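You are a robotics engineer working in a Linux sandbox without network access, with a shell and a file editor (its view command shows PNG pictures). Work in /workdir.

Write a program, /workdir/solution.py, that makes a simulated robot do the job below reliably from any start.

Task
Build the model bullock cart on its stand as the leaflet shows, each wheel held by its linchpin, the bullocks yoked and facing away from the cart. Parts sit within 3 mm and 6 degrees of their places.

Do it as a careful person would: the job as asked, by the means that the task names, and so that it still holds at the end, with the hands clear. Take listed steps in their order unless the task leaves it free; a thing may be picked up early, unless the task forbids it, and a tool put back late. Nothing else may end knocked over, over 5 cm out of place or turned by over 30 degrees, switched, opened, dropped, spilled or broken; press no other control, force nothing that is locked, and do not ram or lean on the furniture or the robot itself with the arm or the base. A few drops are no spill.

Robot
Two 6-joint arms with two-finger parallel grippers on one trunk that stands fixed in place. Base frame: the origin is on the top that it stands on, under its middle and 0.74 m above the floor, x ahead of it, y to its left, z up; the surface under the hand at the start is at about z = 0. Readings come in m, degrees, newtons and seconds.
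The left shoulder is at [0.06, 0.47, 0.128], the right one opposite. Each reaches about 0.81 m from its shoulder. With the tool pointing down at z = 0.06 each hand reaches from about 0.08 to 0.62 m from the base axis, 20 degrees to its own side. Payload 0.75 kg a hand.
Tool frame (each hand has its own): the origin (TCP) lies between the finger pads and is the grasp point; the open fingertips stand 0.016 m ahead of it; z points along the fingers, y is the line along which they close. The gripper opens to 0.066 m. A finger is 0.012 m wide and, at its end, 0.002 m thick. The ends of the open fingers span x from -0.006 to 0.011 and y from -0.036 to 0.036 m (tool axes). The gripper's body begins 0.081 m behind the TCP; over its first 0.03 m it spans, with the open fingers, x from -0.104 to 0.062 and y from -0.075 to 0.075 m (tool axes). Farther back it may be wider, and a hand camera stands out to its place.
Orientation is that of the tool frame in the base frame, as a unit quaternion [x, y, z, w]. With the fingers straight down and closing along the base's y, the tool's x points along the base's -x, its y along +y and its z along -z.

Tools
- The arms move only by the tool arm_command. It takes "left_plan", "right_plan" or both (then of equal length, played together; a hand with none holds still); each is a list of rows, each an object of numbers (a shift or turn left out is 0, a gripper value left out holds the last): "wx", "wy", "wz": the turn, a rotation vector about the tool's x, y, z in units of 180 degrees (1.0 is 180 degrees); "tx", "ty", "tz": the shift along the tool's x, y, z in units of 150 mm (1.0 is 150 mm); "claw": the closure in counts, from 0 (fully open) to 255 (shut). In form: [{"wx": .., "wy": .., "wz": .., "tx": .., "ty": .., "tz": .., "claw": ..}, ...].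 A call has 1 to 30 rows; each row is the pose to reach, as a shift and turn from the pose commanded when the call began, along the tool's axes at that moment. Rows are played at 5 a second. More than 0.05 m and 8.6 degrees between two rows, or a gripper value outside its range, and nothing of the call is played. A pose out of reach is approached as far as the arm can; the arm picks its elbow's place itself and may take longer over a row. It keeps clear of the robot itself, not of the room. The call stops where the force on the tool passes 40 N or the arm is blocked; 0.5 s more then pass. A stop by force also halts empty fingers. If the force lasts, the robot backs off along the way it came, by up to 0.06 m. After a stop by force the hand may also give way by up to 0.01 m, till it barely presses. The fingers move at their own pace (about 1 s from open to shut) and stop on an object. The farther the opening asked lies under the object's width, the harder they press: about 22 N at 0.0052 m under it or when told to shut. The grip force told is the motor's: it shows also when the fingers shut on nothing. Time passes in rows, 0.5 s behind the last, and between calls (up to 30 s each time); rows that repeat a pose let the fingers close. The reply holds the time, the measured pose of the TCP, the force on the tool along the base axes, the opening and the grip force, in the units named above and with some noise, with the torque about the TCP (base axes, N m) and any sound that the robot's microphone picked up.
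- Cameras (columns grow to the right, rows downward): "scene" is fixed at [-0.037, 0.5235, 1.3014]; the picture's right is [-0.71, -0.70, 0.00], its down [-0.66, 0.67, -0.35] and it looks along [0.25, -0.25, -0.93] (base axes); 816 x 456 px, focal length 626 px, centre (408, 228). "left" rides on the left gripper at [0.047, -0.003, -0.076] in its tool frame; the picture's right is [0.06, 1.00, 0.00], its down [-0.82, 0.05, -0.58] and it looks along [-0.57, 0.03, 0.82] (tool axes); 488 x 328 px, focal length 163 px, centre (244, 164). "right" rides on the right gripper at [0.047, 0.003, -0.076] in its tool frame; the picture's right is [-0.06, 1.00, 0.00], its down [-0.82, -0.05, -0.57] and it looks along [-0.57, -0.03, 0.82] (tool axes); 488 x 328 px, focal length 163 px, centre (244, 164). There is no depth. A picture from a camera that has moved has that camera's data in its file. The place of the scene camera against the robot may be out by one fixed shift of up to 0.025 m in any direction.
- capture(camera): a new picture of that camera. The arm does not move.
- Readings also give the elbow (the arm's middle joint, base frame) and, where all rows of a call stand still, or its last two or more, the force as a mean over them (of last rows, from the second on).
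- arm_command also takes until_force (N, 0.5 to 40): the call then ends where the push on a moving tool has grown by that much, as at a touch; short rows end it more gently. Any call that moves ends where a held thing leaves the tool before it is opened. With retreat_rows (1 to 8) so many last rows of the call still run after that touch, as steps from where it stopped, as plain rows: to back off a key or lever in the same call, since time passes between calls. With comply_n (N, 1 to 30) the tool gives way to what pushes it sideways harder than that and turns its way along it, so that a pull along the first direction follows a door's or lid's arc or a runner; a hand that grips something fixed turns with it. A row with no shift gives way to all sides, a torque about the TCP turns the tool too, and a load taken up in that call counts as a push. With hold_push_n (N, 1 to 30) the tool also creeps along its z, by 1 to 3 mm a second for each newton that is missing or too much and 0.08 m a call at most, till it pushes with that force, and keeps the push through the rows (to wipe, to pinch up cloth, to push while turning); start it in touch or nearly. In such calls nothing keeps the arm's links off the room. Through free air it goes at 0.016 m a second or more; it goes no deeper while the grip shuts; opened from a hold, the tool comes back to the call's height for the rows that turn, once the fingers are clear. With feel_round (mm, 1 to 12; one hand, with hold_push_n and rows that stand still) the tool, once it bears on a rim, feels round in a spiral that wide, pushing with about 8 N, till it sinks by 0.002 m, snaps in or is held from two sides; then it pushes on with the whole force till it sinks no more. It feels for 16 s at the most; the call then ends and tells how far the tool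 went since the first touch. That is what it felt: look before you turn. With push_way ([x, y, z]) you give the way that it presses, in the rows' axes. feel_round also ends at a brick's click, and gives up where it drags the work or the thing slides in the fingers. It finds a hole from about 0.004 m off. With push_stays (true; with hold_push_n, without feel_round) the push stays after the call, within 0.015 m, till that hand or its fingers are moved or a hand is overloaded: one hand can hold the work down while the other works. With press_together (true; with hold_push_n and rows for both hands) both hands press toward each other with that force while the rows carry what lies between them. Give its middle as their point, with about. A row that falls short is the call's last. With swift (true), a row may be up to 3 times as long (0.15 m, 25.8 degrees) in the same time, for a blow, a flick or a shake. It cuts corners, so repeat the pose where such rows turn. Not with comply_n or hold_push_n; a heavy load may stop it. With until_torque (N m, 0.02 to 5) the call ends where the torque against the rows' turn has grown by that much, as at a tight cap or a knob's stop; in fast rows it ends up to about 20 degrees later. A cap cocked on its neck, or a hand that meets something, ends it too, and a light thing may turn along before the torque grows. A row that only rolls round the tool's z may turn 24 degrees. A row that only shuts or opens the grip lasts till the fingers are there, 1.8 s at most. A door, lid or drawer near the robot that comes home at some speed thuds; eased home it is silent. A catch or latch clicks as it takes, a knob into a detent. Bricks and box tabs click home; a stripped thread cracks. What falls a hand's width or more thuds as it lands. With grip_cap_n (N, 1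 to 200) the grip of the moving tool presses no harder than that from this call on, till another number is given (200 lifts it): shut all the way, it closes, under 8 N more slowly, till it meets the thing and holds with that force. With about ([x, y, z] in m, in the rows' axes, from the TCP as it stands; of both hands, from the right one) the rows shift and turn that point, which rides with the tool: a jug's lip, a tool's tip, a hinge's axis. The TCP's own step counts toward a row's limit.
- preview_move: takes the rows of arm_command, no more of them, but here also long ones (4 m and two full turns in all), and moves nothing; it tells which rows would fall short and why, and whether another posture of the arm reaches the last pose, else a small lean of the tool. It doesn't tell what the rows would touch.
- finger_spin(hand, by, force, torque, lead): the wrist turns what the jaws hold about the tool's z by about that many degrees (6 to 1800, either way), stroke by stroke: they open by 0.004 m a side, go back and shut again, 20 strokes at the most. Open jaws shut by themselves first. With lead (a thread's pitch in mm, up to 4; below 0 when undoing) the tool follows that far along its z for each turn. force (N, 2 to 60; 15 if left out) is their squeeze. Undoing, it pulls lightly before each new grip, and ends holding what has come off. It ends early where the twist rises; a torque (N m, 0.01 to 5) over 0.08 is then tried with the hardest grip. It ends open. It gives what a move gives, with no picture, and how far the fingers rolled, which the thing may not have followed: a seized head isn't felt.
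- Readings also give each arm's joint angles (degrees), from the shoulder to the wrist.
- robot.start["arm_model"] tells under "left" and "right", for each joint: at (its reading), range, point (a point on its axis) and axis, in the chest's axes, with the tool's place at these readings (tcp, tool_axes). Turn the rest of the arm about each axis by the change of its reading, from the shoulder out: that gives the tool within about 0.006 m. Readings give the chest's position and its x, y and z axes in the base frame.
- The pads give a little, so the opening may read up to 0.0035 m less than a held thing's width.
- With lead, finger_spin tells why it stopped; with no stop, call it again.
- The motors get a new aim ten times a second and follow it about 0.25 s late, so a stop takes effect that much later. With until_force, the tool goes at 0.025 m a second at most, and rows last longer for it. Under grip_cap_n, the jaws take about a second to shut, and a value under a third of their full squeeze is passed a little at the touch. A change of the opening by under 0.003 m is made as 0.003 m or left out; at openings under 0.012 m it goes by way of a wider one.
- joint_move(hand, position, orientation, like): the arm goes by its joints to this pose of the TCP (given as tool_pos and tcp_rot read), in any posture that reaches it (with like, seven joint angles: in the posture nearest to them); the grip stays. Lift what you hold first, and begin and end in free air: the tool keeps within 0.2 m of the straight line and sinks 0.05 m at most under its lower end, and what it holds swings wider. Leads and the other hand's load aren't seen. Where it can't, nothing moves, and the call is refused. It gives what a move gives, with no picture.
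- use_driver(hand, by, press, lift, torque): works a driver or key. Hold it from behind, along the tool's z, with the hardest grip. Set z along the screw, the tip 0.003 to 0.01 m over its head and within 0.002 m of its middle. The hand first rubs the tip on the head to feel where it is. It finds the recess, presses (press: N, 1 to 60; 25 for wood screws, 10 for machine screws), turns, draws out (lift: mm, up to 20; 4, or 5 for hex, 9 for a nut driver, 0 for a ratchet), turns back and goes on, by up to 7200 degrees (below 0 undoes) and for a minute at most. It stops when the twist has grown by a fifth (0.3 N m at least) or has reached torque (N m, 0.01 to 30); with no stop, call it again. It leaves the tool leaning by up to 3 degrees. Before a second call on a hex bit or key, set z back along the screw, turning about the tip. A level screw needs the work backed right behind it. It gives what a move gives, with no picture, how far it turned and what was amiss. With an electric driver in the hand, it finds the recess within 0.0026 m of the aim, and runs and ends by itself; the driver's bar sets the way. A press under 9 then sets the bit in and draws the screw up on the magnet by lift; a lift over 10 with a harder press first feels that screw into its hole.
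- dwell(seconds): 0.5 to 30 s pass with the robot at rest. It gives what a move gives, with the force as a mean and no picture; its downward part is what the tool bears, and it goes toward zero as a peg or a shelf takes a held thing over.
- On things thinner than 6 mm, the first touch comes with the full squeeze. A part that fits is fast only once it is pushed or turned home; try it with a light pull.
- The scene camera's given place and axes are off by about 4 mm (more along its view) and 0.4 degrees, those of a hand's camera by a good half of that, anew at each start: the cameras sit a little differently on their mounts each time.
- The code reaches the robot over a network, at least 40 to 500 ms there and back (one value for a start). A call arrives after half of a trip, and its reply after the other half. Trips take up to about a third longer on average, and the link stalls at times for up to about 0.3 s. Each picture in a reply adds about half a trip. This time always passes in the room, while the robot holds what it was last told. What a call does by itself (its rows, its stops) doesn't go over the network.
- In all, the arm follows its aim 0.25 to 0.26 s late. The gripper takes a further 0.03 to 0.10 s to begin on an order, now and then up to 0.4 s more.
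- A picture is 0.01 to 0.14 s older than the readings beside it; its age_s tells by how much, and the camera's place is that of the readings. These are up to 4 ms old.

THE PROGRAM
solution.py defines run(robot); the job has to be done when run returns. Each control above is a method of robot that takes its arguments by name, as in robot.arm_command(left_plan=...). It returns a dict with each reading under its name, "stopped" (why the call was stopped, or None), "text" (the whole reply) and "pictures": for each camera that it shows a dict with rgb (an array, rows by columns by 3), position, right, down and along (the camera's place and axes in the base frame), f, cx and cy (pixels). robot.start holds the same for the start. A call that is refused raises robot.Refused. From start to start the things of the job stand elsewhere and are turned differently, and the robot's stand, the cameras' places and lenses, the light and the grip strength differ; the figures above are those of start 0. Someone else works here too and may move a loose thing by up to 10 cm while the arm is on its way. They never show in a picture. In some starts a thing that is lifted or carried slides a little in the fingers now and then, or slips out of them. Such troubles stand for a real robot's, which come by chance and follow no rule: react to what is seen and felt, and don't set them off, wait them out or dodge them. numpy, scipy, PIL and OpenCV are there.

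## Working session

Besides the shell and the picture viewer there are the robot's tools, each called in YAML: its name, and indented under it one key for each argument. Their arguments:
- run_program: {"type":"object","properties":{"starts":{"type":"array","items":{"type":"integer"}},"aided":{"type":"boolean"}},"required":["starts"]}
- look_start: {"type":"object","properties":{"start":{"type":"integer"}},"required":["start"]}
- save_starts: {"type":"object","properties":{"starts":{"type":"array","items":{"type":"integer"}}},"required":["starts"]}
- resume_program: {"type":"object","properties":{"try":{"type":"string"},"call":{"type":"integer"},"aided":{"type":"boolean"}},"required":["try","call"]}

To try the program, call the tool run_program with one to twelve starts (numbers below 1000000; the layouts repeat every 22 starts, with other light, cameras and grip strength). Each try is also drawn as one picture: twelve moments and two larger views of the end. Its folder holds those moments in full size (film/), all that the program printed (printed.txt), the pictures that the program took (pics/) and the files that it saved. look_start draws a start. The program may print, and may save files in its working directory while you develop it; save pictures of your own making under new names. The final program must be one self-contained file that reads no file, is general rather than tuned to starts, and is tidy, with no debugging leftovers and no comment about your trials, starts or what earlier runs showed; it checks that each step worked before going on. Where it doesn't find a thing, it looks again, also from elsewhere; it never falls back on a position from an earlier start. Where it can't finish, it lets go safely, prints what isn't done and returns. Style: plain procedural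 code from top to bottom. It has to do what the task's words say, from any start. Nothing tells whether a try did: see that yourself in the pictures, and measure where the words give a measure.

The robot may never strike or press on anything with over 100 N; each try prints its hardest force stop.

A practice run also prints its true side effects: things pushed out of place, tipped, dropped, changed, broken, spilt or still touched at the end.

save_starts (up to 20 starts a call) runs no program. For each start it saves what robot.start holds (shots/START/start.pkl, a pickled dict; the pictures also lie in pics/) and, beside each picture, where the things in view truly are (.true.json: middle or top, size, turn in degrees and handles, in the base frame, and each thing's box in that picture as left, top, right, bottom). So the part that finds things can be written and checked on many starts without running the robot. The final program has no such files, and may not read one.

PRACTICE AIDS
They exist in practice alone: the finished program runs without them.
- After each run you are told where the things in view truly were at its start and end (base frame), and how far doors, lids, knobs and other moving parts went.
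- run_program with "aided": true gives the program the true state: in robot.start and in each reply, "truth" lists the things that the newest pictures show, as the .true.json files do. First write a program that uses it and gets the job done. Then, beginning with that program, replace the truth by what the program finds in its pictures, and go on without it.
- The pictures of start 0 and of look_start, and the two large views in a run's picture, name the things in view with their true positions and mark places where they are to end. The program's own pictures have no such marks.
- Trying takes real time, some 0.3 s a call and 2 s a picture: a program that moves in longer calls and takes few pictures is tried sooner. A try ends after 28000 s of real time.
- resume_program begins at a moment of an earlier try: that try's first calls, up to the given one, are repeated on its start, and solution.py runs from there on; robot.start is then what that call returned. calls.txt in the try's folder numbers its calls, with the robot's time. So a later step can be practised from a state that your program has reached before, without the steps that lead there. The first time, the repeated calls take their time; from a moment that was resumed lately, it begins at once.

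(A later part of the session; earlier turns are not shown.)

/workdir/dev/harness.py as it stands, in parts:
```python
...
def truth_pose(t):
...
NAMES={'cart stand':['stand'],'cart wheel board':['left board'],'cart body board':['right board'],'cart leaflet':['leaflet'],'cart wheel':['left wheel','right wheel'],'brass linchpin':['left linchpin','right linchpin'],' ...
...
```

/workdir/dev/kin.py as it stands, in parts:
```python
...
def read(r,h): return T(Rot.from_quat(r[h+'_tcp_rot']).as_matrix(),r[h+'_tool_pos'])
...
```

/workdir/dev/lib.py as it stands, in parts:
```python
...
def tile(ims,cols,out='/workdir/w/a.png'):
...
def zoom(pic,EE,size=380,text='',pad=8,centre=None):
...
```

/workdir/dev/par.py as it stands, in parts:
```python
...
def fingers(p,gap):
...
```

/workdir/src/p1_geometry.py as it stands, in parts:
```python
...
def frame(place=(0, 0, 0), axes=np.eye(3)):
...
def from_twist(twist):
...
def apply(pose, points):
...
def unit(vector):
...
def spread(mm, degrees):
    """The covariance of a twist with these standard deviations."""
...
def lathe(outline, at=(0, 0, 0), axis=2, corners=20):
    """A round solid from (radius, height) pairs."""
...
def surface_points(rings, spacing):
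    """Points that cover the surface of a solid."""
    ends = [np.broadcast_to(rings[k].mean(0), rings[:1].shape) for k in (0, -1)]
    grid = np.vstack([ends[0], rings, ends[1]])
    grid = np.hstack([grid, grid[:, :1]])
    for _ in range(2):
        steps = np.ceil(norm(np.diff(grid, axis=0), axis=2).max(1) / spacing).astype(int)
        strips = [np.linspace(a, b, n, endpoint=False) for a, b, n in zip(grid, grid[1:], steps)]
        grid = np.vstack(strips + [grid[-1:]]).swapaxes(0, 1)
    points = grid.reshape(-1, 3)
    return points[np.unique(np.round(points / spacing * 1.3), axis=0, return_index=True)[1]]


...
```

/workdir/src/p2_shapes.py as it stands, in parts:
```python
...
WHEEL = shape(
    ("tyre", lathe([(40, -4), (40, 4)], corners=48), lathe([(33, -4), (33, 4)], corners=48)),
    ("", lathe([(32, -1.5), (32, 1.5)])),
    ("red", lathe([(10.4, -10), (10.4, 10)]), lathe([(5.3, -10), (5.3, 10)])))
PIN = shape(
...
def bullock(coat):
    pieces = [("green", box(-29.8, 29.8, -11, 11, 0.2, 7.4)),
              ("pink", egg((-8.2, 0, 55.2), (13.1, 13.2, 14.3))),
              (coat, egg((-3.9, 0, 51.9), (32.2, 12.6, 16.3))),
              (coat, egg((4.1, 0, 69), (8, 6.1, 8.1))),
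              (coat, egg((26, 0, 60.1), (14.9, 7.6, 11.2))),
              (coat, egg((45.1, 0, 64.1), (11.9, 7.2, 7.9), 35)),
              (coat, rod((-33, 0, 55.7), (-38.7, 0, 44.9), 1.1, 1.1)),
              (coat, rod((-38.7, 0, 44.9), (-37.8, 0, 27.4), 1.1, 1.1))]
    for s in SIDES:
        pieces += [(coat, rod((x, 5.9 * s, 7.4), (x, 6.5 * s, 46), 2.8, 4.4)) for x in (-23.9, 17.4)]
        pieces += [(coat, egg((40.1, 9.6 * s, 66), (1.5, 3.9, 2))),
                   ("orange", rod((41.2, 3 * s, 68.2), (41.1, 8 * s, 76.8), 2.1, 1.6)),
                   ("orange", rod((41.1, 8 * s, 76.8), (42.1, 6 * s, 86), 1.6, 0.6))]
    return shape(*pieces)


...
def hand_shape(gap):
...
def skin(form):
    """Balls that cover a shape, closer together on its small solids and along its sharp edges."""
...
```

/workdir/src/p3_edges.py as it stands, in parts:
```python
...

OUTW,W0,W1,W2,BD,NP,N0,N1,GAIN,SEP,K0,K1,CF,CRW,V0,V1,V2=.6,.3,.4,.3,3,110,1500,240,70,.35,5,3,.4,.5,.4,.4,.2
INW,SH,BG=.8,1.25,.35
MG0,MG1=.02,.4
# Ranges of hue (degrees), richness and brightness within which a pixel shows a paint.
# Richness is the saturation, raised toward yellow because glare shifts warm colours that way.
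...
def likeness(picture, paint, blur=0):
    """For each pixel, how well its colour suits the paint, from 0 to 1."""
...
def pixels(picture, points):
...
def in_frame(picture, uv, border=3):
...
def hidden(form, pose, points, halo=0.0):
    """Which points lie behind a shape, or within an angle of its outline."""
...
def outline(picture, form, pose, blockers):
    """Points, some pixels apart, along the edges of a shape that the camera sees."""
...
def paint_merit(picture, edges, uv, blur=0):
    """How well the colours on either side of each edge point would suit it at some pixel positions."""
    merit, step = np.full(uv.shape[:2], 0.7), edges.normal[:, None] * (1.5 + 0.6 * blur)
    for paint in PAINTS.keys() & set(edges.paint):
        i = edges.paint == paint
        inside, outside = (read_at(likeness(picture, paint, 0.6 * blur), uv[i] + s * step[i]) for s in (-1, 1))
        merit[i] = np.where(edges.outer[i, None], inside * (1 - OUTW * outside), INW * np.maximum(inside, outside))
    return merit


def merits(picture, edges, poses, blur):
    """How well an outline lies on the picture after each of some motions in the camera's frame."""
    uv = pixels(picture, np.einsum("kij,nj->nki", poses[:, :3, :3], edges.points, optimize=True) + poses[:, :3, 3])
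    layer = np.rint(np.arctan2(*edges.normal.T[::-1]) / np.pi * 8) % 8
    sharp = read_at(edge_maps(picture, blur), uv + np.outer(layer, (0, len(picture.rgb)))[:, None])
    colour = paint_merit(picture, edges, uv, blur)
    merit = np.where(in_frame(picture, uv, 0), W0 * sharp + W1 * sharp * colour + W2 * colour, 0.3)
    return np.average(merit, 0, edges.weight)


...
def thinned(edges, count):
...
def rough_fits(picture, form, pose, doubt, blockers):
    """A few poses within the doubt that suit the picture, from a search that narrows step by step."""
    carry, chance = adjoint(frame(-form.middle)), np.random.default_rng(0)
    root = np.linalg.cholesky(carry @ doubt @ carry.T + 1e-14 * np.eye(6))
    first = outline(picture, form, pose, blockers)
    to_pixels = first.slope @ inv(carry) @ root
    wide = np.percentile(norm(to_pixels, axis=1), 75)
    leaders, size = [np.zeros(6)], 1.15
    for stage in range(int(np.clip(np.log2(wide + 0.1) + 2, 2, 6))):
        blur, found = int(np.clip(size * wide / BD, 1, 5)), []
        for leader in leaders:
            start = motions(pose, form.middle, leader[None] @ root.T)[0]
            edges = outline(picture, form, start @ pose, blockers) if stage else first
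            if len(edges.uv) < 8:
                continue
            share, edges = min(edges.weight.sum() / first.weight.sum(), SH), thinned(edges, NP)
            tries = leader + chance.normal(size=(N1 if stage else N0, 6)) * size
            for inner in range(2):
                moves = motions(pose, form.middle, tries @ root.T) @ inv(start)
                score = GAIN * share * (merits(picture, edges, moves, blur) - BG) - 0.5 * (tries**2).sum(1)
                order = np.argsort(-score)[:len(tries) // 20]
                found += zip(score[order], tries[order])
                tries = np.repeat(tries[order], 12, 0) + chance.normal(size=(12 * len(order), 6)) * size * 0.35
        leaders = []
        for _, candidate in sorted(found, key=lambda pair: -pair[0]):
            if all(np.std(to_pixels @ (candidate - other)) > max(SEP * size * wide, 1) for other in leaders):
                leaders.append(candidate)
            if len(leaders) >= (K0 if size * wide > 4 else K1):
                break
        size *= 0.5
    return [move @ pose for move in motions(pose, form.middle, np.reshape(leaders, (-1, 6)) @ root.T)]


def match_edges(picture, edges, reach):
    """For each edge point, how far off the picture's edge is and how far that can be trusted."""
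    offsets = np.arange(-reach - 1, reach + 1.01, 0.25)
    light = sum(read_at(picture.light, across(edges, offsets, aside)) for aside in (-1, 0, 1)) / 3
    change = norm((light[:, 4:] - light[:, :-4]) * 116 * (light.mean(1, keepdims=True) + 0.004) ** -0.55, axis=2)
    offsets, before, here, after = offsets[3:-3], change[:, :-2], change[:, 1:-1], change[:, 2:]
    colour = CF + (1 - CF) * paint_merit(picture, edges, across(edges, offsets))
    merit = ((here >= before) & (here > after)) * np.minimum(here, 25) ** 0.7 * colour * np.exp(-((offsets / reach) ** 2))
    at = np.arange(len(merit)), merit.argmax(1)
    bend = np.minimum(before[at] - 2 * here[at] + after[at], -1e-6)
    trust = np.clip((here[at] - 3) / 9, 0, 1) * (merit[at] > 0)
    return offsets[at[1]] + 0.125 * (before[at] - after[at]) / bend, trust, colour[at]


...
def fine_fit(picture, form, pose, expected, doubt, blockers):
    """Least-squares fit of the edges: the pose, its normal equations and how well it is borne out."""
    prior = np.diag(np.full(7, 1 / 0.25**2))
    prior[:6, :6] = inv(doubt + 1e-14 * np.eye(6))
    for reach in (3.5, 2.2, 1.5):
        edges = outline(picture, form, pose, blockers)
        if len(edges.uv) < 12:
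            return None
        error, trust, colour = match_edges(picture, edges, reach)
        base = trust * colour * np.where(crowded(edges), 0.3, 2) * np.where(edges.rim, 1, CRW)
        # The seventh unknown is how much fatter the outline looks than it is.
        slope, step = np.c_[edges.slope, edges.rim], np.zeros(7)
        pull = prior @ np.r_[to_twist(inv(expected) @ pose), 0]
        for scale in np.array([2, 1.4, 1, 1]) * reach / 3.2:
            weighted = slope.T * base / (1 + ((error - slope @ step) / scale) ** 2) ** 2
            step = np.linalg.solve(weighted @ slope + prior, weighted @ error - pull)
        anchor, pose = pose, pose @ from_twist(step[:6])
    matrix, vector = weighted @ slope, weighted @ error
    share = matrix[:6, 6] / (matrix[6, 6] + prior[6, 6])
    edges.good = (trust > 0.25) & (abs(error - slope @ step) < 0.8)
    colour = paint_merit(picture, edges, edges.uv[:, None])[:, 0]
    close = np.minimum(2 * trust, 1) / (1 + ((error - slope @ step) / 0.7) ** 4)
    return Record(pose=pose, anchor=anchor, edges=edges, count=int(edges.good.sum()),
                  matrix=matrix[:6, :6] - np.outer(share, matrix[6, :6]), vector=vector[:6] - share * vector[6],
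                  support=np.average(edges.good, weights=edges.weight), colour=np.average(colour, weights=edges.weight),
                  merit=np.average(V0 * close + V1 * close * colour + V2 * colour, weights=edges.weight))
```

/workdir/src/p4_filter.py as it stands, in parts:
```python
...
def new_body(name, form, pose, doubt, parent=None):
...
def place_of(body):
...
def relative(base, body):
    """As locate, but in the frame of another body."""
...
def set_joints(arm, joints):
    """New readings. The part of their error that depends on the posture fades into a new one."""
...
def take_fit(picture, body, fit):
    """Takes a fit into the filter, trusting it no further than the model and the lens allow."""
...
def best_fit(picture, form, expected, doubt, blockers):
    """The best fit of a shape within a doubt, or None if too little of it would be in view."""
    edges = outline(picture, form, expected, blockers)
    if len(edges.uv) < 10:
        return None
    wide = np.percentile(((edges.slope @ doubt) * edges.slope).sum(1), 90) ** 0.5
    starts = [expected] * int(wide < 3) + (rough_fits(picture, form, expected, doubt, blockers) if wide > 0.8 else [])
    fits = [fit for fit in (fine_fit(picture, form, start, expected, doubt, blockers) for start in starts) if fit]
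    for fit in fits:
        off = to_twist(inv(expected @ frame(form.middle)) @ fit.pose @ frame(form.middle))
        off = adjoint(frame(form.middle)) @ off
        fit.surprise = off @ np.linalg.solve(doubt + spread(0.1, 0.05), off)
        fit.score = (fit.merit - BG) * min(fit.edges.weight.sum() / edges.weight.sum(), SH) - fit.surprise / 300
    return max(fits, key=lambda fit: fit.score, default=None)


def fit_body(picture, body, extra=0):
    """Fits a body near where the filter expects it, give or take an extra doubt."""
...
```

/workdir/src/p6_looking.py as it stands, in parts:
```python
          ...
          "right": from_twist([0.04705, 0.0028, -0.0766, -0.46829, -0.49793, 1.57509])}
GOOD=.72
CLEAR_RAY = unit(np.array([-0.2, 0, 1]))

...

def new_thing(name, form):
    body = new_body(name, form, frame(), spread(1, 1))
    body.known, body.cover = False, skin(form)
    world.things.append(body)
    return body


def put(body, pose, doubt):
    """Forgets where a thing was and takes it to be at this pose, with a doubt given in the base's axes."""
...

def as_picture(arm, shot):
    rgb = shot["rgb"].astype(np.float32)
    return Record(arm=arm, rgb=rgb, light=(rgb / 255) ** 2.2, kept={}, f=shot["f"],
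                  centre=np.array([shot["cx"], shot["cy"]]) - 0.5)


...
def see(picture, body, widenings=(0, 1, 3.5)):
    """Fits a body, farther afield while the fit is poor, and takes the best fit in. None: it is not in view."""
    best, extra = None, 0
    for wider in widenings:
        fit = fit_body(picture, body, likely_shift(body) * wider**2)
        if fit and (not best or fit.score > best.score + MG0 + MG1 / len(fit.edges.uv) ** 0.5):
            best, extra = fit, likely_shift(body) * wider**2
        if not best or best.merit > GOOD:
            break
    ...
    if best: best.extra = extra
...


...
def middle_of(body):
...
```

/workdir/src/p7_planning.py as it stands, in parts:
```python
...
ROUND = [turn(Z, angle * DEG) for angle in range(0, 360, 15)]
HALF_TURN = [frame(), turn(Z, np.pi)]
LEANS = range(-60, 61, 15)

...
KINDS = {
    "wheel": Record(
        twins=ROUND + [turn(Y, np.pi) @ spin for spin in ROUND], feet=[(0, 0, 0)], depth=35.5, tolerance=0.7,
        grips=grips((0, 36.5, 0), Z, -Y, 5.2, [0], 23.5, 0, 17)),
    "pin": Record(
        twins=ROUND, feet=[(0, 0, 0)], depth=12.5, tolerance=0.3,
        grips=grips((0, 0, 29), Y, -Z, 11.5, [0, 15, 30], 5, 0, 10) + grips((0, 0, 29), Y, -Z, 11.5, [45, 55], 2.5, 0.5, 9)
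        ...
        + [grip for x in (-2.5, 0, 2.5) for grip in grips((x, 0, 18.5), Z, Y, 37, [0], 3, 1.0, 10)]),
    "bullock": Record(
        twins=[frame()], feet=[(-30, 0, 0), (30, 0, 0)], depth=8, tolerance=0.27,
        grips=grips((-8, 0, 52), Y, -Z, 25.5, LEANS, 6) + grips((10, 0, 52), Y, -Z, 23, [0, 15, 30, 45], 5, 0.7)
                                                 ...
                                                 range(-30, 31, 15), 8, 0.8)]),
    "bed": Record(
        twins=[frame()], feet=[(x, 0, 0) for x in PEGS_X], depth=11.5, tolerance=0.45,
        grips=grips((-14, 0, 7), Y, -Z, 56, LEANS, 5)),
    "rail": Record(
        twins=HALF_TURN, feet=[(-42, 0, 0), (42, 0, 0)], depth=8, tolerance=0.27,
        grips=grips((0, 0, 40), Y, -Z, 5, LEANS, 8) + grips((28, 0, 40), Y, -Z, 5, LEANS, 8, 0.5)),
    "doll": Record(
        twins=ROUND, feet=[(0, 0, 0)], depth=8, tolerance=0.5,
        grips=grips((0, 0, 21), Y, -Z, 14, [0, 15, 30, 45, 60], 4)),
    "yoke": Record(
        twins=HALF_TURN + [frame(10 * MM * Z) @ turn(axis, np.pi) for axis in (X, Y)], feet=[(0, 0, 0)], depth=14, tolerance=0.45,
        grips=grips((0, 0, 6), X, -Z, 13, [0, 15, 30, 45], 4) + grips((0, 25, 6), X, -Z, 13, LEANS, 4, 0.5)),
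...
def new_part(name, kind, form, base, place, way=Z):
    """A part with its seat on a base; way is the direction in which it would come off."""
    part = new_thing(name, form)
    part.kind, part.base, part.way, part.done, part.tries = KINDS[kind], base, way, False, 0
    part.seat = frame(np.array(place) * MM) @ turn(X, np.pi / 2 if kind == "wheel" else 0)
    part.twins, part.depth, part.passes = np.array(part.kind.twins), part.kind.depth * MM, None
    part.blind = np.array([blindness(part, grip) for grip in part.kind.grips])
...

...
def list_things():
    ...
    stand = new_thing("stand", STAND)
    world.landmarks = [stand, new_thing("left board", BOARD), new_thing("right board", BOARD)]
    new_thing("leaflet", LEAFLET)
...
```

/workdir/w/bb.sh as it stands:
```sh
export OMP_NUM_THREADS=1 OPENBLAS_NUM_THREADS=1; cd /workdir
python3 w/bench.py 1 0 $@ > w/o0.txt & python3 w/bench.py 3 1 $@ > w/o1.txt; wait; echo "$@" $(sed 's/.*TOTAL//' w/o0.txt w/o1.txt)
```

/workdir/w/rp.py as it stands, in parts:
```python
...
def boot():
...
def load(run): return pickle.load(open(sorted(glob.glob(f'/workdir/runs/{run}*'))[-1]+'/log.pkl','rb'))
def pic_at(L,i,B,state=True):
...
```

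```bash
cd /workdir; export OMP_NUM_THREADS=1; python3 w/v.py 019_start3 2-12 1 4 - bare; python3 w/tab.py 0 22 | cut -c1-330 | head -30
```

```text
 0 S(328,199 -86) WB(345,450 -90) BB(347,-40 -91) P(191,578,6 t90 168) P(265,470,23 t0 -90) 
 1 S(306,190 -95) WB(345,450 -90) BB(329,-57 -94) P(194,403,6 t90 -180) P(215,528,23 t1 -164) D(219,594,21 t0 -124) 
 2 S(316,207 -85) BB(340,-72 -89) P(195,461,6 t90 5) P(209,560,20 t90 -42) D(233,616,21 t0 3) 
 3 S(325,208 -83) WB(345,450 -90) BB(304,-68 -89) D(398,641,21 t0 108) 
 4 S(344,190 -95) BB(338,-63 -88) P(191,495,6 t90 173) P(292,599,6 t90 34) D(194,544,21 t0 98) 
 5 S(335,168 -88) WB(345,400 -90) BB(287,-108 -79) P(174,415,6 t90 142) P(247,537,6 t90 -101) D(390,543,21 t0 131) 
 6 S(322,146 -90) BB(324,-115 -88) P(195,435,6 t90 -10) P(215,569,6 t90 -89) D(266,593,21 t0 29) 
 7 S(315,193 -89) WB(345,450 -90) BB(336,-62 -86) P(190,601,6 t90 -143) P(265,470,23 t0 -90) D(295,631,21 t0 -43) 
 8 S(313,203 -95) WB(339,447 -89) BB(326,-52 -84) P(258,465,23 t0 -89) P(310,524,20 t2 -15) D(382,611,21 t0 -102) 
 9 S(313,190 -94) BB(306,-61 -93) P(185,470,6 t90 -142) D(265,400,25 t0 -90) 
10 S(305,194 84) WB(345,450 -90) BB(352,-67 -90) P(173,568,6 t90 2) P(192,439,6 t90 0) D(265,400,25 t0 -90) 
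11 S(327,206 -84) BB(342,-74 -87) P(191,428,6 t90 -141) P(194,584,6 t90 -178) D(265,400,25 t0 -90) 
12 S(324,93 -84) BB(297,-162 -89) P(144,342,6 t90 -82) P(187,400,6 t90 -125) D(272,542,21 t0 153) 
13 S(306,157 -94) WB(345,400 -90) BB(346,-102 -90) P(186,348,6 t90 -1) P(194,487,6 t90 -171) D(299,586,21 t0 -120) 
14 S(327,197 -91) WB(334,445 -89) BB(332,-43 -88) P(217,465,20 t0 97) P(236,608,6 t90 -137) D(254,395,25 t0 -89) 
15 S(355,108 -92) BB(307,-165 -90) P(184,348,6 t90 -37) P(271,428,23 t0 -90) D(369,519,21 t0 110) 
16 S(316,101 -94) WB(345,350 -90) BB(343,-160 -94) P(176,335,6 t90 -57) P(265,430,23 t0 -90) D(265,300,25 t0 -90) 
17 S(333,206 -90) WB(309,444 -94) BB(332,-35 -93) P(206,532,20 t0 -178) P(245,397,20 t90 134) D(363,650,21 t0 -80) 
18 S(342,200 -80) WB(345,450 -90) BB(326,-70 -93) P(204,505,20 t90 90) P(219,604,6 t90 -91) D(265,400,25 t0 -90) 
19 S(335,202 -85) BB(319,-65 -82) P(186,409,6 t90 177) P(235,595,6 t90 81) D(194,527,21 t0 45) 
20 S(319,184 -90) BB(310,-76 -90) P(183,457,6 t90 -155) P(191,606,6 t90 -143) D(265,400,25 t0 -90) 
21 S(306,183 -90) BB(309,-74 -92) P(193,476,6 t90 -12) P(221,520,20 t0 51) D(251,627,21 t0 -111) 
{'cart leaflet', 'green peg doll', 'white toy bullock', 'black toy bullock', 'brass linchpin', 'cart bed', 'cart stand', 'cart wheel board', 'yellow plug', 'cart yoke', 'cart side rail', 'yellow lead', 'cart wheel', 'green cloth', 'cart body board'}
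```

View /workdir/w/a.png

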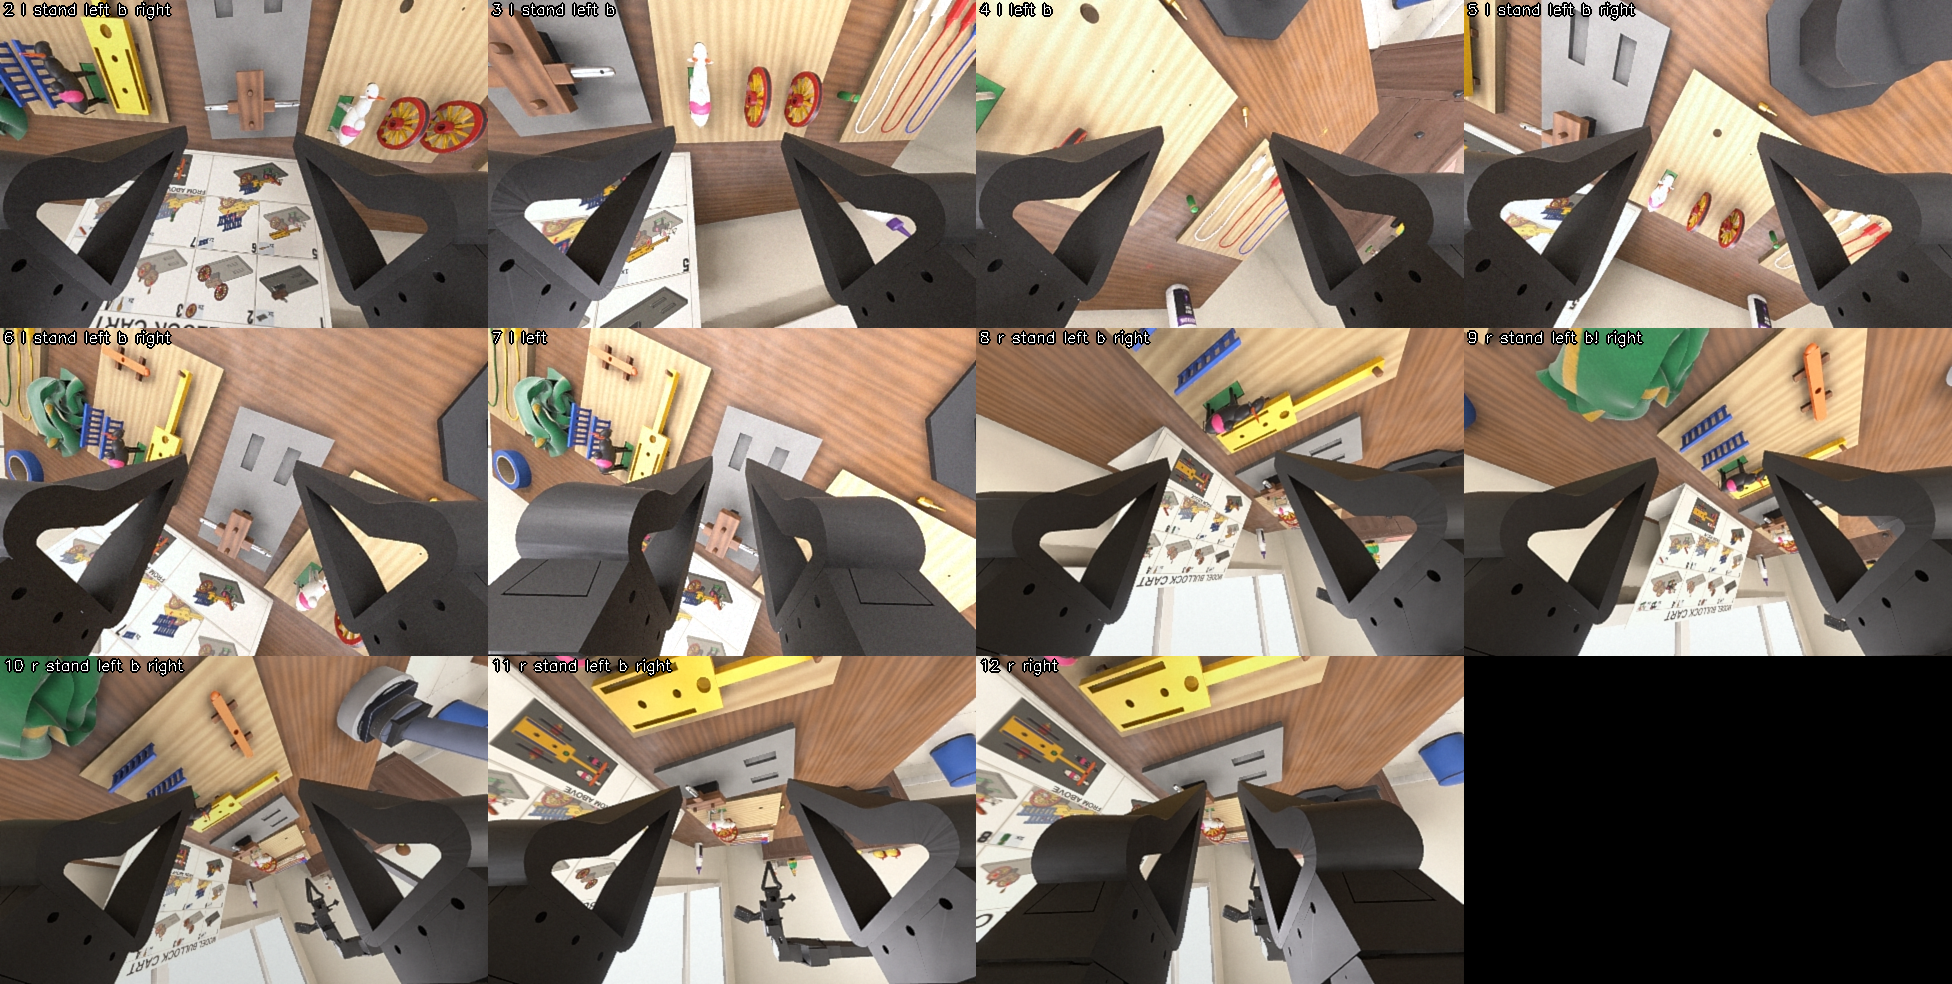

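```bash
cd /workdir; cp -r src w/src_c2; python3 - <<'E'
import re
p='src/p3_edges.py'; s=open(p).read()
s=s.replace('''OUTW,W0,W1,W2,BD,NP,N0,N1,GAIN,SEP,K0,K1,CF,CRW,V0,V1,V2=.6,.3,.4,.3,3,110,1500,240,70,.35,5,3,.4,.5,.4,.4,.2
INW,SH,BG=.8,1.25,.35
MG0,MG1=.02,.4
''','''CHANCE_MERIT = 0.35

''')
s=s.replace("(1 - OUTW * outside), INW *","(1 - 0.9 * outside), 0.8 *")
s=s.replace("W0 * sharp + W1 * sharp * colour + W2 * colour","0.3 * sharp + 0.4 * sharp * colour + 0.3 * colour")
s=s.replace("size * wide / BD","size * wide / 5").replace("first.weight.sum(), SH), thinned(edges, NP)","first.weight.sum(), 1.25), thinned(edges, 110)")
s=s.replace("(N1 if stage else N0, 6)","(240 if stage else 1500, 6)").replace("GAIN * share * (merits(picture, edges, moves, blur) - BG)","70 * share * (merits(picture, edges, moves, blur) - CHANCE_MERIT)")
s=s.replace("max(SEP * size * wide, 1)","max(0.35 * size * wide, 1)").replace("(K0 if size * wide > 4 else K1)","(5 if size * wide > 4 else 3)")
s=s.replace("CF + (1 - CF) * paint_merit","0.4 + 0.6 * paint_merit").replace("np.where(edges.rim, 1, CRW)","np.where(edges.rim, 1, 0.5)")
s=s.replace("V0 * close + V1 * close * colour + V2 * colour","0.4 * close + 0.4 * close * colour + 0.2 * colour").replace("for inner in range(2):","for _ in range(2):")
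open(p,'w').write(s)
p='src/p4_filter.py'; s=open(p).read()
s=s.replace("fit.score = (fit.merit - BG) * min(fit.edges.weight.sum() / edges.weight.sum(), SH) - fit.surprise / 300","fit.score = (fit.merit - CHANCE_MERIT) * min(fit.edges.weight.sum() / edges.weight.sum(), 1.25)\n        fit.score -= fit.surprise / 300")
open(p,'w').write(s)
p='src/p6_looking.py'; s=open(p).read()
s=s.replace("GOOD=.72\n","").replace("best.merit > GOOD","best.merit > 0.72").replace("MG0 + MG1 /","0.02 + 0.4 /")
open(p,'w').write(s)
p='src/p2_shapes.py'; s=open(p).read()
s=s.replace('''    ("tyre", lathe([(40, -4), (40, 4)], corners=48), lathe([(33, -4), (33, 4)], corners=48)),
    ("", lathe([(32, -1.5), (32, 1.5)])),
    ("red", lathe([(10.4, -10), (10.4, 10)]), lathe([(5.3, -10), (5.3, 10)])))''','''    ("red", lathe([(10.4, -10), (10.4, 10)]), lathe([(5.3, -10), (5.3, 10)])),
    ("tyre", lathe([(40, -4), (40, 4)], corners=48), lathe([(33, -4), (33, 4)], corners=48)),
    ("", lathe([(32, -1.5), (32, 1.5)])))''')
s=s.replace('''[("green", box(-29.8, 29.8, -11, 11, 0.2, 7.4)),
              ("pink", egg((-8.2, 0, 55.2), (13.1, 13.2, 14.3))),''','''[("pink", egg((-8.2, 0, 55.2), (13.1, 13.2, 14.3))),
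              ("green", box(-29.8, 29.8, -11, 11, 0.2, 7.4)),''')
open(p,'w').write(s)
E
export OMP_NUM_THREADS=1; sh w/bb.sh
```

```text
[228. 8. 0. 78.24 1. ] [197. 24. 3. 111.54 8. ]
```

```bash
cd /workdir; cat > src/p6x_search.py <<'E'


# ---------------------------------------------------------------- finding things

WORK_AREA = np.array([(0.08, -0.34), (0.56, 0.72)])
# The boards raise or sink what lies on them by about this much from a middle height.
SUPPORT = 10 * MM


def resting_poses(form, twins, rests):
    """The distinct ways in which a shape may lie on a level top, with its middle over the origin."""
    poses = []
    for rest, spin in itertools.product(rests, ROUND):
        axes = spin @ from_twist(np.r_[0, 0, 0, rest] * DEG)
        if all(abs((axes @ twins - other)[:, :3, :3]).max((1, 2)).min() > 0.01 for other in poses):
            poses.append(frame(-apply(axes, form.middle) * (1, 1, 0) - apply(axes, form.corners)[:, 2].min() * Z) @ axes)
    return poses


def rays_through(picture, uv):
    return np.c_[(uv - picture.centre) / picture.f, np.ones(len(uv))]


def places_by_colour(picture, body, height, size):
    """Places at a height that the picture shows near the body's chief colour, where nothing known has it."""
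    camera = place_of(picture.arm.camera)
    mask = likeness(picture, body.form.solids[0].paint, 0.7) > 0.5
    rows, columns = np.nonzero(mask)
    rays = rays_through(picture, np.c_[columns, rows])
    ways = rays @ camera[:3, :3].T
    reach = (camera[2, 3] / np.maximum(-ways[:, 2], 0.01))[:, None]
    spots = (camera[:3, 3] + ways * reach)[:, :2]
    free = np.flatnonzero(((spots > WORK_AREA[0] - 0.05) & (spots < WORK_AREA[1] + 0.05)).all(1))
    for other in world.arms + world.parts:
        if other.known:
            free = free[~hidden(other.form, inv(camera) @ place_of(other), (rays * reach)[free], 2.5 / picture.f)]
    mask = np.zeros(mask.shape, np.uint8)
    mask[rows[free], columns[free]] = 1
    step = int(np.clip(size / 9, 1, 6))
    rows, columns = np.nonzero(cv2.dilate(mask, np.ones((int(0.7 * size) | 1,) * 2))[::step, ::step])
    ways = unit(rays_through(picture, step * np.c_[columns, rows])) @ camera[:3, :3].T
    places = camera[:3, 3] + ways * ((camera[2, 3] - height) / np.maximum(-ways[:, 2], 0.01))[:, None]
    near = norm(places - camera[:3, 3], axis=1) < 0.3 + 4 * body.form.radius
    return places[near & ((places[:, :2] > WORK_AREA[0]) & (places[:, :2] < WORK_AREA[1])).all(1)]


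def sightings(picture, body):
    """A few poses, well apart, at which a picture may show a thing at rest."""
    camera, form, found = place_of(picture.arm.camera), body.form, []
    view, size = inv(camera), picture.f * form.radius / camera[2, 3]
    blur, floor = int(np.clip(size / 12 + 0.5, 1, 5)), SUPPORT * (body in world.parts)
    heights = np.round([apply(rest, form.middle)[2] for rest in body.rests], 3)
    for height in set(heights):
        places = places_by_colour(picture, body, floor + height, size) - height * Z
        cells = np.unique(np.round(unit(places - camera[:3, 3])[:, :2] / 0.35), axis=0, return_inverse=True)[1].ravel()
        for cell, rest in itertools.product(set(cells), np.array(body.rests)[heights == height]):
            here = places[cells == cell]
            edges = outline(picture, form, view @ frame(here.mean(0)) @ rest, [(picture.arm.form, inv(picture.arm.camera.pose))])
            if len(edges.uv) > 15:
                moves = np.tile(frame(), (len(here), 1, 1))
                moves[:, :3, 3] = (here - here.mean(0)) @ camera[:3, :3]
                scores = (merits(picture, thinned(edges, 100), moves, blur) - CHANCE_MERIT) * edges.weight.sum() ** 0.25
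                found += [(scores[k], frame(here[k]) @ rest) for k in np.argsort(-scores)[:3]]
    poses = []
    for score, pose in sorted(found, key=lambda pair: -pair[0]):
        corners = form.corners[::len(form.corners) // 8]
        if all(norm(apply(pose, corners) - apply(other, corners), axis=1).max() > 0.45 * form.radius for other in poses):
            poses.append(pose)
        if len(poses) == 5:
            break
    return poses


def share_in_view(picture, body, pose):
    """The share of a body, at a pose in the camera's frame, that is in the picture and not behind the fingers."""
    points = apply(pose, body.cover[::7, :3])
    shown = in_frame(picture, pixels(picture, points))
    return (shown & ~hidden(picture.arm.form, inv(picture.arm.camera.pose), points)).mean()


def spot(picture, body, lean=2):
    """Looks in a picture for a thing whose place is not known. Tells whether it was found."""
    loose, fits = body in world.parts, []
    tilt, sunk = (lean, SUPPORT / MM * 0.7) if loose else (0.05, 0.3)
    step = 3 + 0.04 * body.form.radius / MM
    for pose in sightings(picture, body):
        put(body, pose, spread((step, step, sunk), (tilt, tilt, 6)))
        fit = fit_body(picture, body)
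        if fit:
            fit.share = share_in_view(picture, body, fit.pose)
            fits.append(fit)
    log_spot(picture, body, fits)
    fits = [fit for fit in fits if fit.share > 0.6 and fit.merit > 0.6]
    body.known = bool(fits)
    return body.known
E
python3 - <<'E'
p='/workdir/src/p6_looking.py'; s=open(p).read()
s=s.replace('''def new_thing(name, form):
    body = new_body(name, form, frame(), spread(1, 1))
    body.known, body.cover = False, skin(form)
''','''def new_thing(name, form, twins=(frame(),), rests=[(0, 0, 0)]):
    body = new_body(name, form, frame(), spread(1, 1))
    body.known, body.cover, body.twins = False, skin(form), np.array(twins)
    body.rests = resting_poses(form, body.twins, rests)
''')
open(p,'w').write(s)
p='/workdir/src/p7_planning.py'; s=open(p).read()
s=s.replace("part = new_thing(name, form)\n","part = new_thing(name, form, KINDS[kind].twins, KINDS[kind].rests)\n")
s=s.replace("part.twins, part.depth, part.passes = np.array(part.kind.twins), part.kind.depth * MM, None","part.depth, part.passes = part.kind.depth * MM, None")
s=s.replace('new_thing("left board", BOARD), new_thing("right board", BOARD)','new_thing("left board", BOARD, HALF_TURN), new_thing("right board", BOARD, HALF_TURN)')
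s=s.replace("LEANS = range","UP, OVER = (0, 0, 0), (90, 0, 0)\nLEANS = range")
s=s.replace('''"wheel": Record(\n''','''"wheel": Record(rests=[UP, OVER],\n''').replace('''"pin": Record(\n''','''"pin": Record(rests=[UP, OVER],\n''').replace('''"doll": Record(\n''','''"doll": Record(rests=[UP, OVER],\n''').replace('''"rail": Record(\n''','''"rail": Record(rests=[UP, OVER],\n''')
s=s.replace('''"bullock": Record(\n''','''"bullock": Record(rests=[UP, OVER, (-90, 0, 0)],\n''').replace('''"bed": Record(\n''','''"bed": Record(rests=[UP, (180, 0, 0)],\n''').replace('''"yoke": Record(\n''','''"yoke": Record(rests=[UP, (0, 90, 0)],\n''')
open(p,'w').write(s)
E
cat > w/d1.py <<'E'
# detector statistics with the logged (calibrated) state; things known progressively
import sys; sys.path.insert(0,'/workdir/w')
from rp import *
B=boot(); R=[]
for run in sys.argv[2:]:
    L=load(run); fin=L[12]['state']['bodies']; last=L[min(len(L)-1,20)]['state']['bodies']
    for i in range(2,13):
        if i in(7,12): continue
        p=pic_at(L,i,B)
        for n in ('left','right','left camera','right camera'):
            if n in('left','right'): B[n].offsets=fin[n]['offsets'].copy()
            else: B[n].pose=fin[n]['pose'].copy()
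        world.doubt=L[12]['state']['doubt'].copy()
        for b in world.things: b.pose=fin[b.name]['pose'].copy(); b.known=fin[b.name]['known']
        true={b.name:place_of(b) for b in world.things if b.known}
        order=[b for b in world.things if b.name!='leaflet']; order=order[:3]+sorted(order[3:],key=lambda b:-b.form.radius)
        for k,b in enumerate(order):
            if b.name.startswith('right'): continue
            for j,c in enumerate(order): c.known=j<k and c.name in true and c.form is not b.form; c.pose=true.get(c.name,c.pose)
            def log_spot(p,b,fits):
                cam=place_of(p.arm.camera); T=[true[c.name] for c in order if c.form is b.form and c.name in true]
                vis=[share_in_view(p,b,inv(cam)@t)*(1) for t in T]
                F=[]
                for f in fits:
                    P=cam@f.pose; cs=b.form.corners[::len(b.form.corners)//8]
                    e=min([min(np.median(norm(pixels(p,apply(f.pose@tw,cs))-pixels(p,apply(inv(cam)@t,cs)),axis=1)) for tw in b.twins) for t in T]+[99])
                    F.append(dict(e=e,merit=f.merit,share=f.share,n=f.count,w=f.edges.weight.sum(),colour=f.colour,support=f.support,uv=f.edges.uv,good=f.edges.good,P=P))
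                R.append(dict(run=run,i=i,name=b.name,vis=vis,F=F,dist=[norm(t[:3,3]-cam[:3,3]) for t in T],t=time.time()-t0))
            lib.log_spot=log_spot; t0=time.time(); D=world.doubt.copy(); spot(p,b); world.doubt=D
pickle.dump(R,open(sys.argv[1],'wb'))
E
cat > w/d2.py <<'E'
import sys; sys.path.insert(0,'/workdir/w')
from rp import *
R=pickle.load(open('/workdir/w/d_a.pkl','rb'))+pickle.load(open('/workdir/w/d_b.pkl','rb'))
for n in dict.fromkeys(r['name'] for r in R):
    Q=[r for r in R if r['name']==n]; V=[r for r in Q if max(r['vis']+[0])>.7 and min(d for d,v in zip(r['dist'],r['vis']) if v>.7)<.36]
    lim=8 if n in('stand','left board') else 4
    g=np.array([max([f['merit'] for f in r['F'] if f['e']<lim and f['share']>.6]+[0]) for r in V]); b=np.array([max([f['merit'] for f in r['F'] if f['e']>=lim and f['share']>.6]+[0]) for r in Q])
    print(f'{n:14s} t{np.mean([r["t"] for r in Q]):.1f} vis {len(V)} true',np.percentile(g,[0,10,25,50,75]) if len(g) else '','false',np.sort(b)[::-1][:9])
if len(sys.argv)>1:
    ims=[]; Ls={}
    for r in R:
        if sys.argv[1] not in r['name']: continue
        lim=8 if r['name'] in('stand','left board') else 4
        F=[f for f in r['F'] if f['e']>=lim and f['share']>.6 and f['merit']>float(sys.argv[2])]
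        if F:
            f=max(F,key=lambda f:f['merit']); L=Ls.get(r['run']) or Ls.setdefault(r['run'],[e['rgb'] for e in load(r['run'])[:13]])
            ims.append(zoom(Record(rgb=L[r['i']]),[Record(**f)],230,f"{r['run'][9:]} {r['i']} {r['name'][-6:]} m{f['merit']:.2f} {max([g['merit'] for g in r['F'] if g['e']<lim]+[0]):.2f}",pad=14))
    print(len(ims)); tile(ims[:24],6)
E
export OMP_NUM_THREADS=1; time (python3 w/d1.py w/d_a.pkl 019_start3 019_start4 019_start5 & python3 w/d1.py w/d_b.pkl 019_start10 019_start12 019_start15; wait); python3 w/d2.py
```

```text
stand          t1.8 vis 14 true [0.74 0.74 0.75 0.78 0.82] false [0.81 0.69 0.65 0.64 0.61 0.58 0.57 0.57 0.57]
left board     t0.9 vis 20 true [0.   0.   0.67 0.74 0.82] false [0.8  0.77 0.74 0.74 0.7  0.7  0.7  0.67 0.65]
bed            t1.7 vis 14 true [0.   0.21 0.79 0.82 0.86] false [0.91 0.9  0.9  0.9  0.9  0.88 0.88 0.87 0.86]
white bullock  t0.9 vis 15 true [0.   0.   0.   0.56 0.67] false [0.83 0.8  0.8  0.76 0.66 0.64 0.6  0.55 0.49]
black bullock  t0.7 vis 10 true [0.   0.47 0.54 0.54 0.59] false [0.56 0.55 0.53 0.48 0.48 0.48 0.48 0.48 0.45]
yoke           t0.7 vis 7 true [0.64 0.65 0.7  0.79 0.81] false [0.72 0.66 0.61 0.59 0.59 0.59 0.57 0.57 0.55]
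left rail      t0.5 vis 15 true [0.   0.63 0.73 0.76 0.78] false [0.74 0.74 0.72 0.69 0.67 0.67 0.66 0.65 0.65]
left wheel     t0.5 vis 20 true [0.   0.   0.53 0.64 0.72] false [0.73 0.7  0.67 0.63 0.63 0.6  0.6  0.58 0.54]
doll           t0.4 vis 10 true [0.   0.   0.74 0.76 0.77] false [0.78 0.74 0.74 0.72 0.72 0.7  0.65 0.63 0.61]
left linchpin  t0.3 vis 13 true [0.   0.06 0.36 0.49 0.64] false [0.71 0.69 0.68 0.66 0.66 0.65 0.65 0.63 0.61]
real	3m53.154s
user	7m26.644s
sys	0m0.784s
```

```bash
cd /workdir; export OMP_NUM_THREADS=1; python3 w/d2.py "" 0.69 | tail -1
```

```text
50
```

View /workdir/w/a.png

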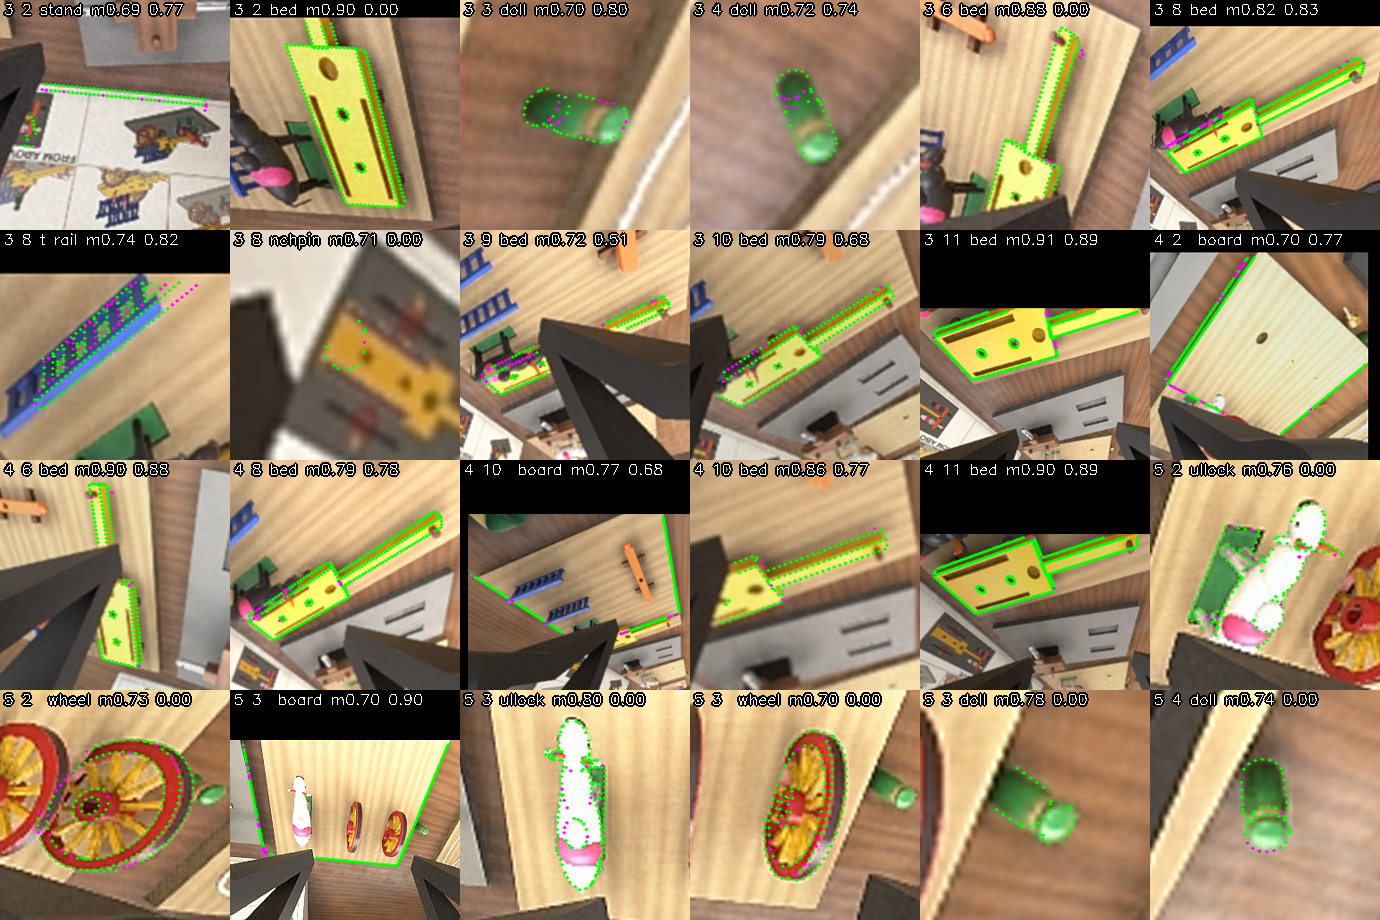

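```bash
cd /workdir; python3 - <<'E'
p='/workdir/src/p6x_search.py'; s=open(p).read()
s=s[:s.index('def share_in_view')]+'''def share_in_view(picture, body):
    """The share of a body that is in the picture and not behind the fingers."""
    points = apply(relative(picture.arm.camera, body)[0], body.cover[::7, :3])
    shown = in_frame(picture, pixels(picture, points))
    return (shown & ~hidden(picture.arm.form, inv(picture.arm.camera.pose), points)).mean()


def recall(postures):
    """Puts the arms, in thought, as they were when a picture was taken."""
    for arm, (joints, form) in zip(world.arms, postures):
        set_joints(arm, joints)
        arm.form = form


def put_at_rest(body, pose, lean, mm, degrees):
    tilt, sunk = (lean, 0.7 * SUPPORT / MM) if body in world.parts else (0.05, 0.3)
    put(body, pose, spread((mm, mm, sunk), (tilt, tilt, degrees)))


def evidence(fit):
    return (fit.merit - 0.45) * fit.edges.weight.sum() ** 0.75


@remembered
def guesses(picture, body, lean):
    """The best sightings of a thing in a picture, each with its fit."""
    recall(picture.postures)
    found = []
    for pose in sightings(picture, body):
        put_at_rest(body, pose, lean, 3 + 0.04 * body.form.radius / MM, 6)
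        fit = fit_body(picture, body) if share_in_view(picture, body) > 0.55 else None
        if fit and fit.merit > 0.45:
            found.append(Record(picture=picture, pose=pose, fit=fit))
    return sorted(found, key=lambda guess: -evidence(guess.fit))[:3]


def try_out(body, guess, pictures, lean):
    """Takes a guess for true and follows it through the other pictures. Gives the fits."""
    recall(guess.picture.postures)
    put_at_rest(body, guess.pose, lean, 40, 20)
    take_fit(guess.picture, body, guess.fit)
    fits, shown = [guess.fit], []
    for picture in pictures:
        recall(picture.postures)
        share = share_in_view(picture, body) if picture is not guess.picture else 0
        distance = norm(middle_of(body) - place_of(picture.arm.camera)[:3, 3])
        if share > 0.3 + 0.3 * (body in world.parts) and distance < 0.32 + 3 * body.form.radius:
            shown.append((distance / share, picture))
    for _, picture in sorted(shown, key=lambda pair: pair[0])[:5 if body in world.parts else 10]:
        recall(picture.postures)
        fit = fit_body(picture, body)
        if fit:
            fits.append(fit)
            fit.picture = picture
            if fit.merit > (0.5 if body in world.parts else 0.6) and fit.surprise < 30:
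                take_fit(picture, body, fit)
    return fits


def beliefs():
    return world.doubt.copy(), [dict(vars(body)) for body in world.bodies]


def believe(doubt, bodies):
    world.doubt = doubt.copy()
    for body, values in zip(world.bodies, bodies):
        vars(body).update(values)


def identify(body, pictures, lean=2):
    """Puts a thing where some pictures agree best that it is. Tells whether they bear that out."""
    now, before, outcomes = postures(), beliefs(), []
    found = [guess for picture in pictures for guess in guesses(picture, body, lean)]
    for guess in sorted(found, key=lambda guess: -evidence(guess.fit) * guess.fit.merit**2)[:8]:
        believe(*before)
        fits = try_out(body, guess, pictures, lean)
        outcomes.append((sum(map(evidence, fits)), fits, beliefs()))
        log_try(body, guess, fits)
    _, fits, after = max(outcomes, key=lambda outcome: outcome[0], default=(0, [], before))
    believe(*after)
    pose, merits = body.pose, [fit.merit for fit in fits]
    if sum(merit > 0.55 for merit in merits) < 2 or np.median(merits) < 0.52:
        believe(*before)
        body.pose, body.known = pose, False
    recall(now)
    return body.known
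'''
open(p,'w').write(s)
p='/workdir/src/p6_looking.py'; s=open(p).read()
s=s.replace('''def as_picture(arm, shot):
    rgb = shot["rgb"].astype(np.float32)
    return Record(arm=arm, rgb=rgb,''','''def postures():
    return [(arm.joints, arm.form) for arm in world.arms]


def as_picture(arm, shot):
    rgb = shot["rgb"].astype(np.float32)
    return Record(arm=arm, postures=postures(), rgb=rgb,''')
open(p,'w').write(s)
E
cat > w/d1.py <<'E'
# offline survey replay without truth
import sys; sys.path.insert(0,'/workdir/w')
from rp import *
def corners_err(b,pose,T):
    cs=b.form.corners[::len(b.form.corners)//8]
    return min([norm(apply(pose@tw,cs)-apply(t,cs),axis=1).max() for tw in b.twins for t in T]+[9])/MM
for run in sys.argv[1:]:
    B=boot(); L=load(run); P=[]; TR={}
    for e in L[:20]:
        for t in e['truth'] or []:
            if t['name'] in NAMES and not any(norm(np.array(t['centre'])-u['centre'])<.012 for u in TR.setdefault(t['name'],[])) and len(TR[t['name']])<len(NAMES[t['name']]): TR[t['name']].append(t)
    for i in range(0,13):
        for a in world.arms: d=L[i]['state']['bodies'][a.name]; set_joints(a,d['joints']); a.gap=float(d['gap']); a.form=hand_shape(a.gap)
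        p=pic_at(L,i,B,False); p.i=i
        if i in(0,1,7,12): see(p,p.arm,(0,))
        if i not in(7,12): P.append(p)
    order=[b for b in world.things if b.name!='leaflet']; order=order[:3]+sorted(order[3:],key=lambda b:-b.form.radius); ims=[]
    for b in order:
        T=[truth_pose(t) for k,v in NAMES.items() if b.name in v for t in TR.get(k,[])]; tries=[]
        def log_try(b,g,fits):
            A=truth_pose(TR['cart stand'][0])@inv(place_of(world.stand)) if b is not world.stand else frame()
            g.fit.picture=g.picture; tries.append((sum(map(evidence,fits)),corners_err(b,A@place_of(b),T),fits))
        lib.log_try=log_try; t0=time.time(); ok=identify(b,P); tries.sort(key=lambda t:-t[0])
        e=tries[0][1] if tries else 99; lim=25 if b is world.stand else 9
        rival=[t for t in tries if (t[1]<lim)!=(e<lim)]
        if not ok or e>lim or (rival and rival[0][0]>.8*tries[0][0]) or b is world.stand:
            print(run[9:],b.name,'ok' if ok else 'NO','%.0fs'%(time.time()-t0),*['| ev %.0f e %.1f'%t[:2]+' '+' '.join('%d:%.2f'%(f.picture.i,f.merit) for f in t[2]) for t in tries[:1]+rival[:1]],flush=True)
            if tries and (not ok or e>lim): ims+=[zoom(f.picture,[f.edges],200,f'{run[9:]} {f.picture.i} {b.name[-6:]} {f.merit:.2f}',pad=12) for f in tries[0][2][:3]]
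    pickle.dump(ims,open(f'/workdir/w/ims_{run[9:]}.pkl','wb'))
E
cat > w/dd.sh <<'E'
export OMP_NUM_THREADS=1; cd /workdir; rm -f w/ims_*.pkl
python3 w/d1.py 019_start3 019_start4 019_start5 019_start6 > w/o0.txt 2>&1 & python3 w/d1.py 019_start7 019_start10 019_start12 019_start15 > w/o1.txt 2>&1; wait; cat w/o0.txt w/o1.txt
python3 -c "
import sys; sys.path.insert(0,'dev')
from lib import *
tile(sum([pickle.load(open(f,'rb')) for f in sorted(glob.glob('w/ims_*.pkl'))],[])[:45],9)"
E
time sh w/dd.sh
```

```text
Still running in the background as job /tmp/bash_jobs.1000/dc8b2bbd2366 (pid 5013).
```

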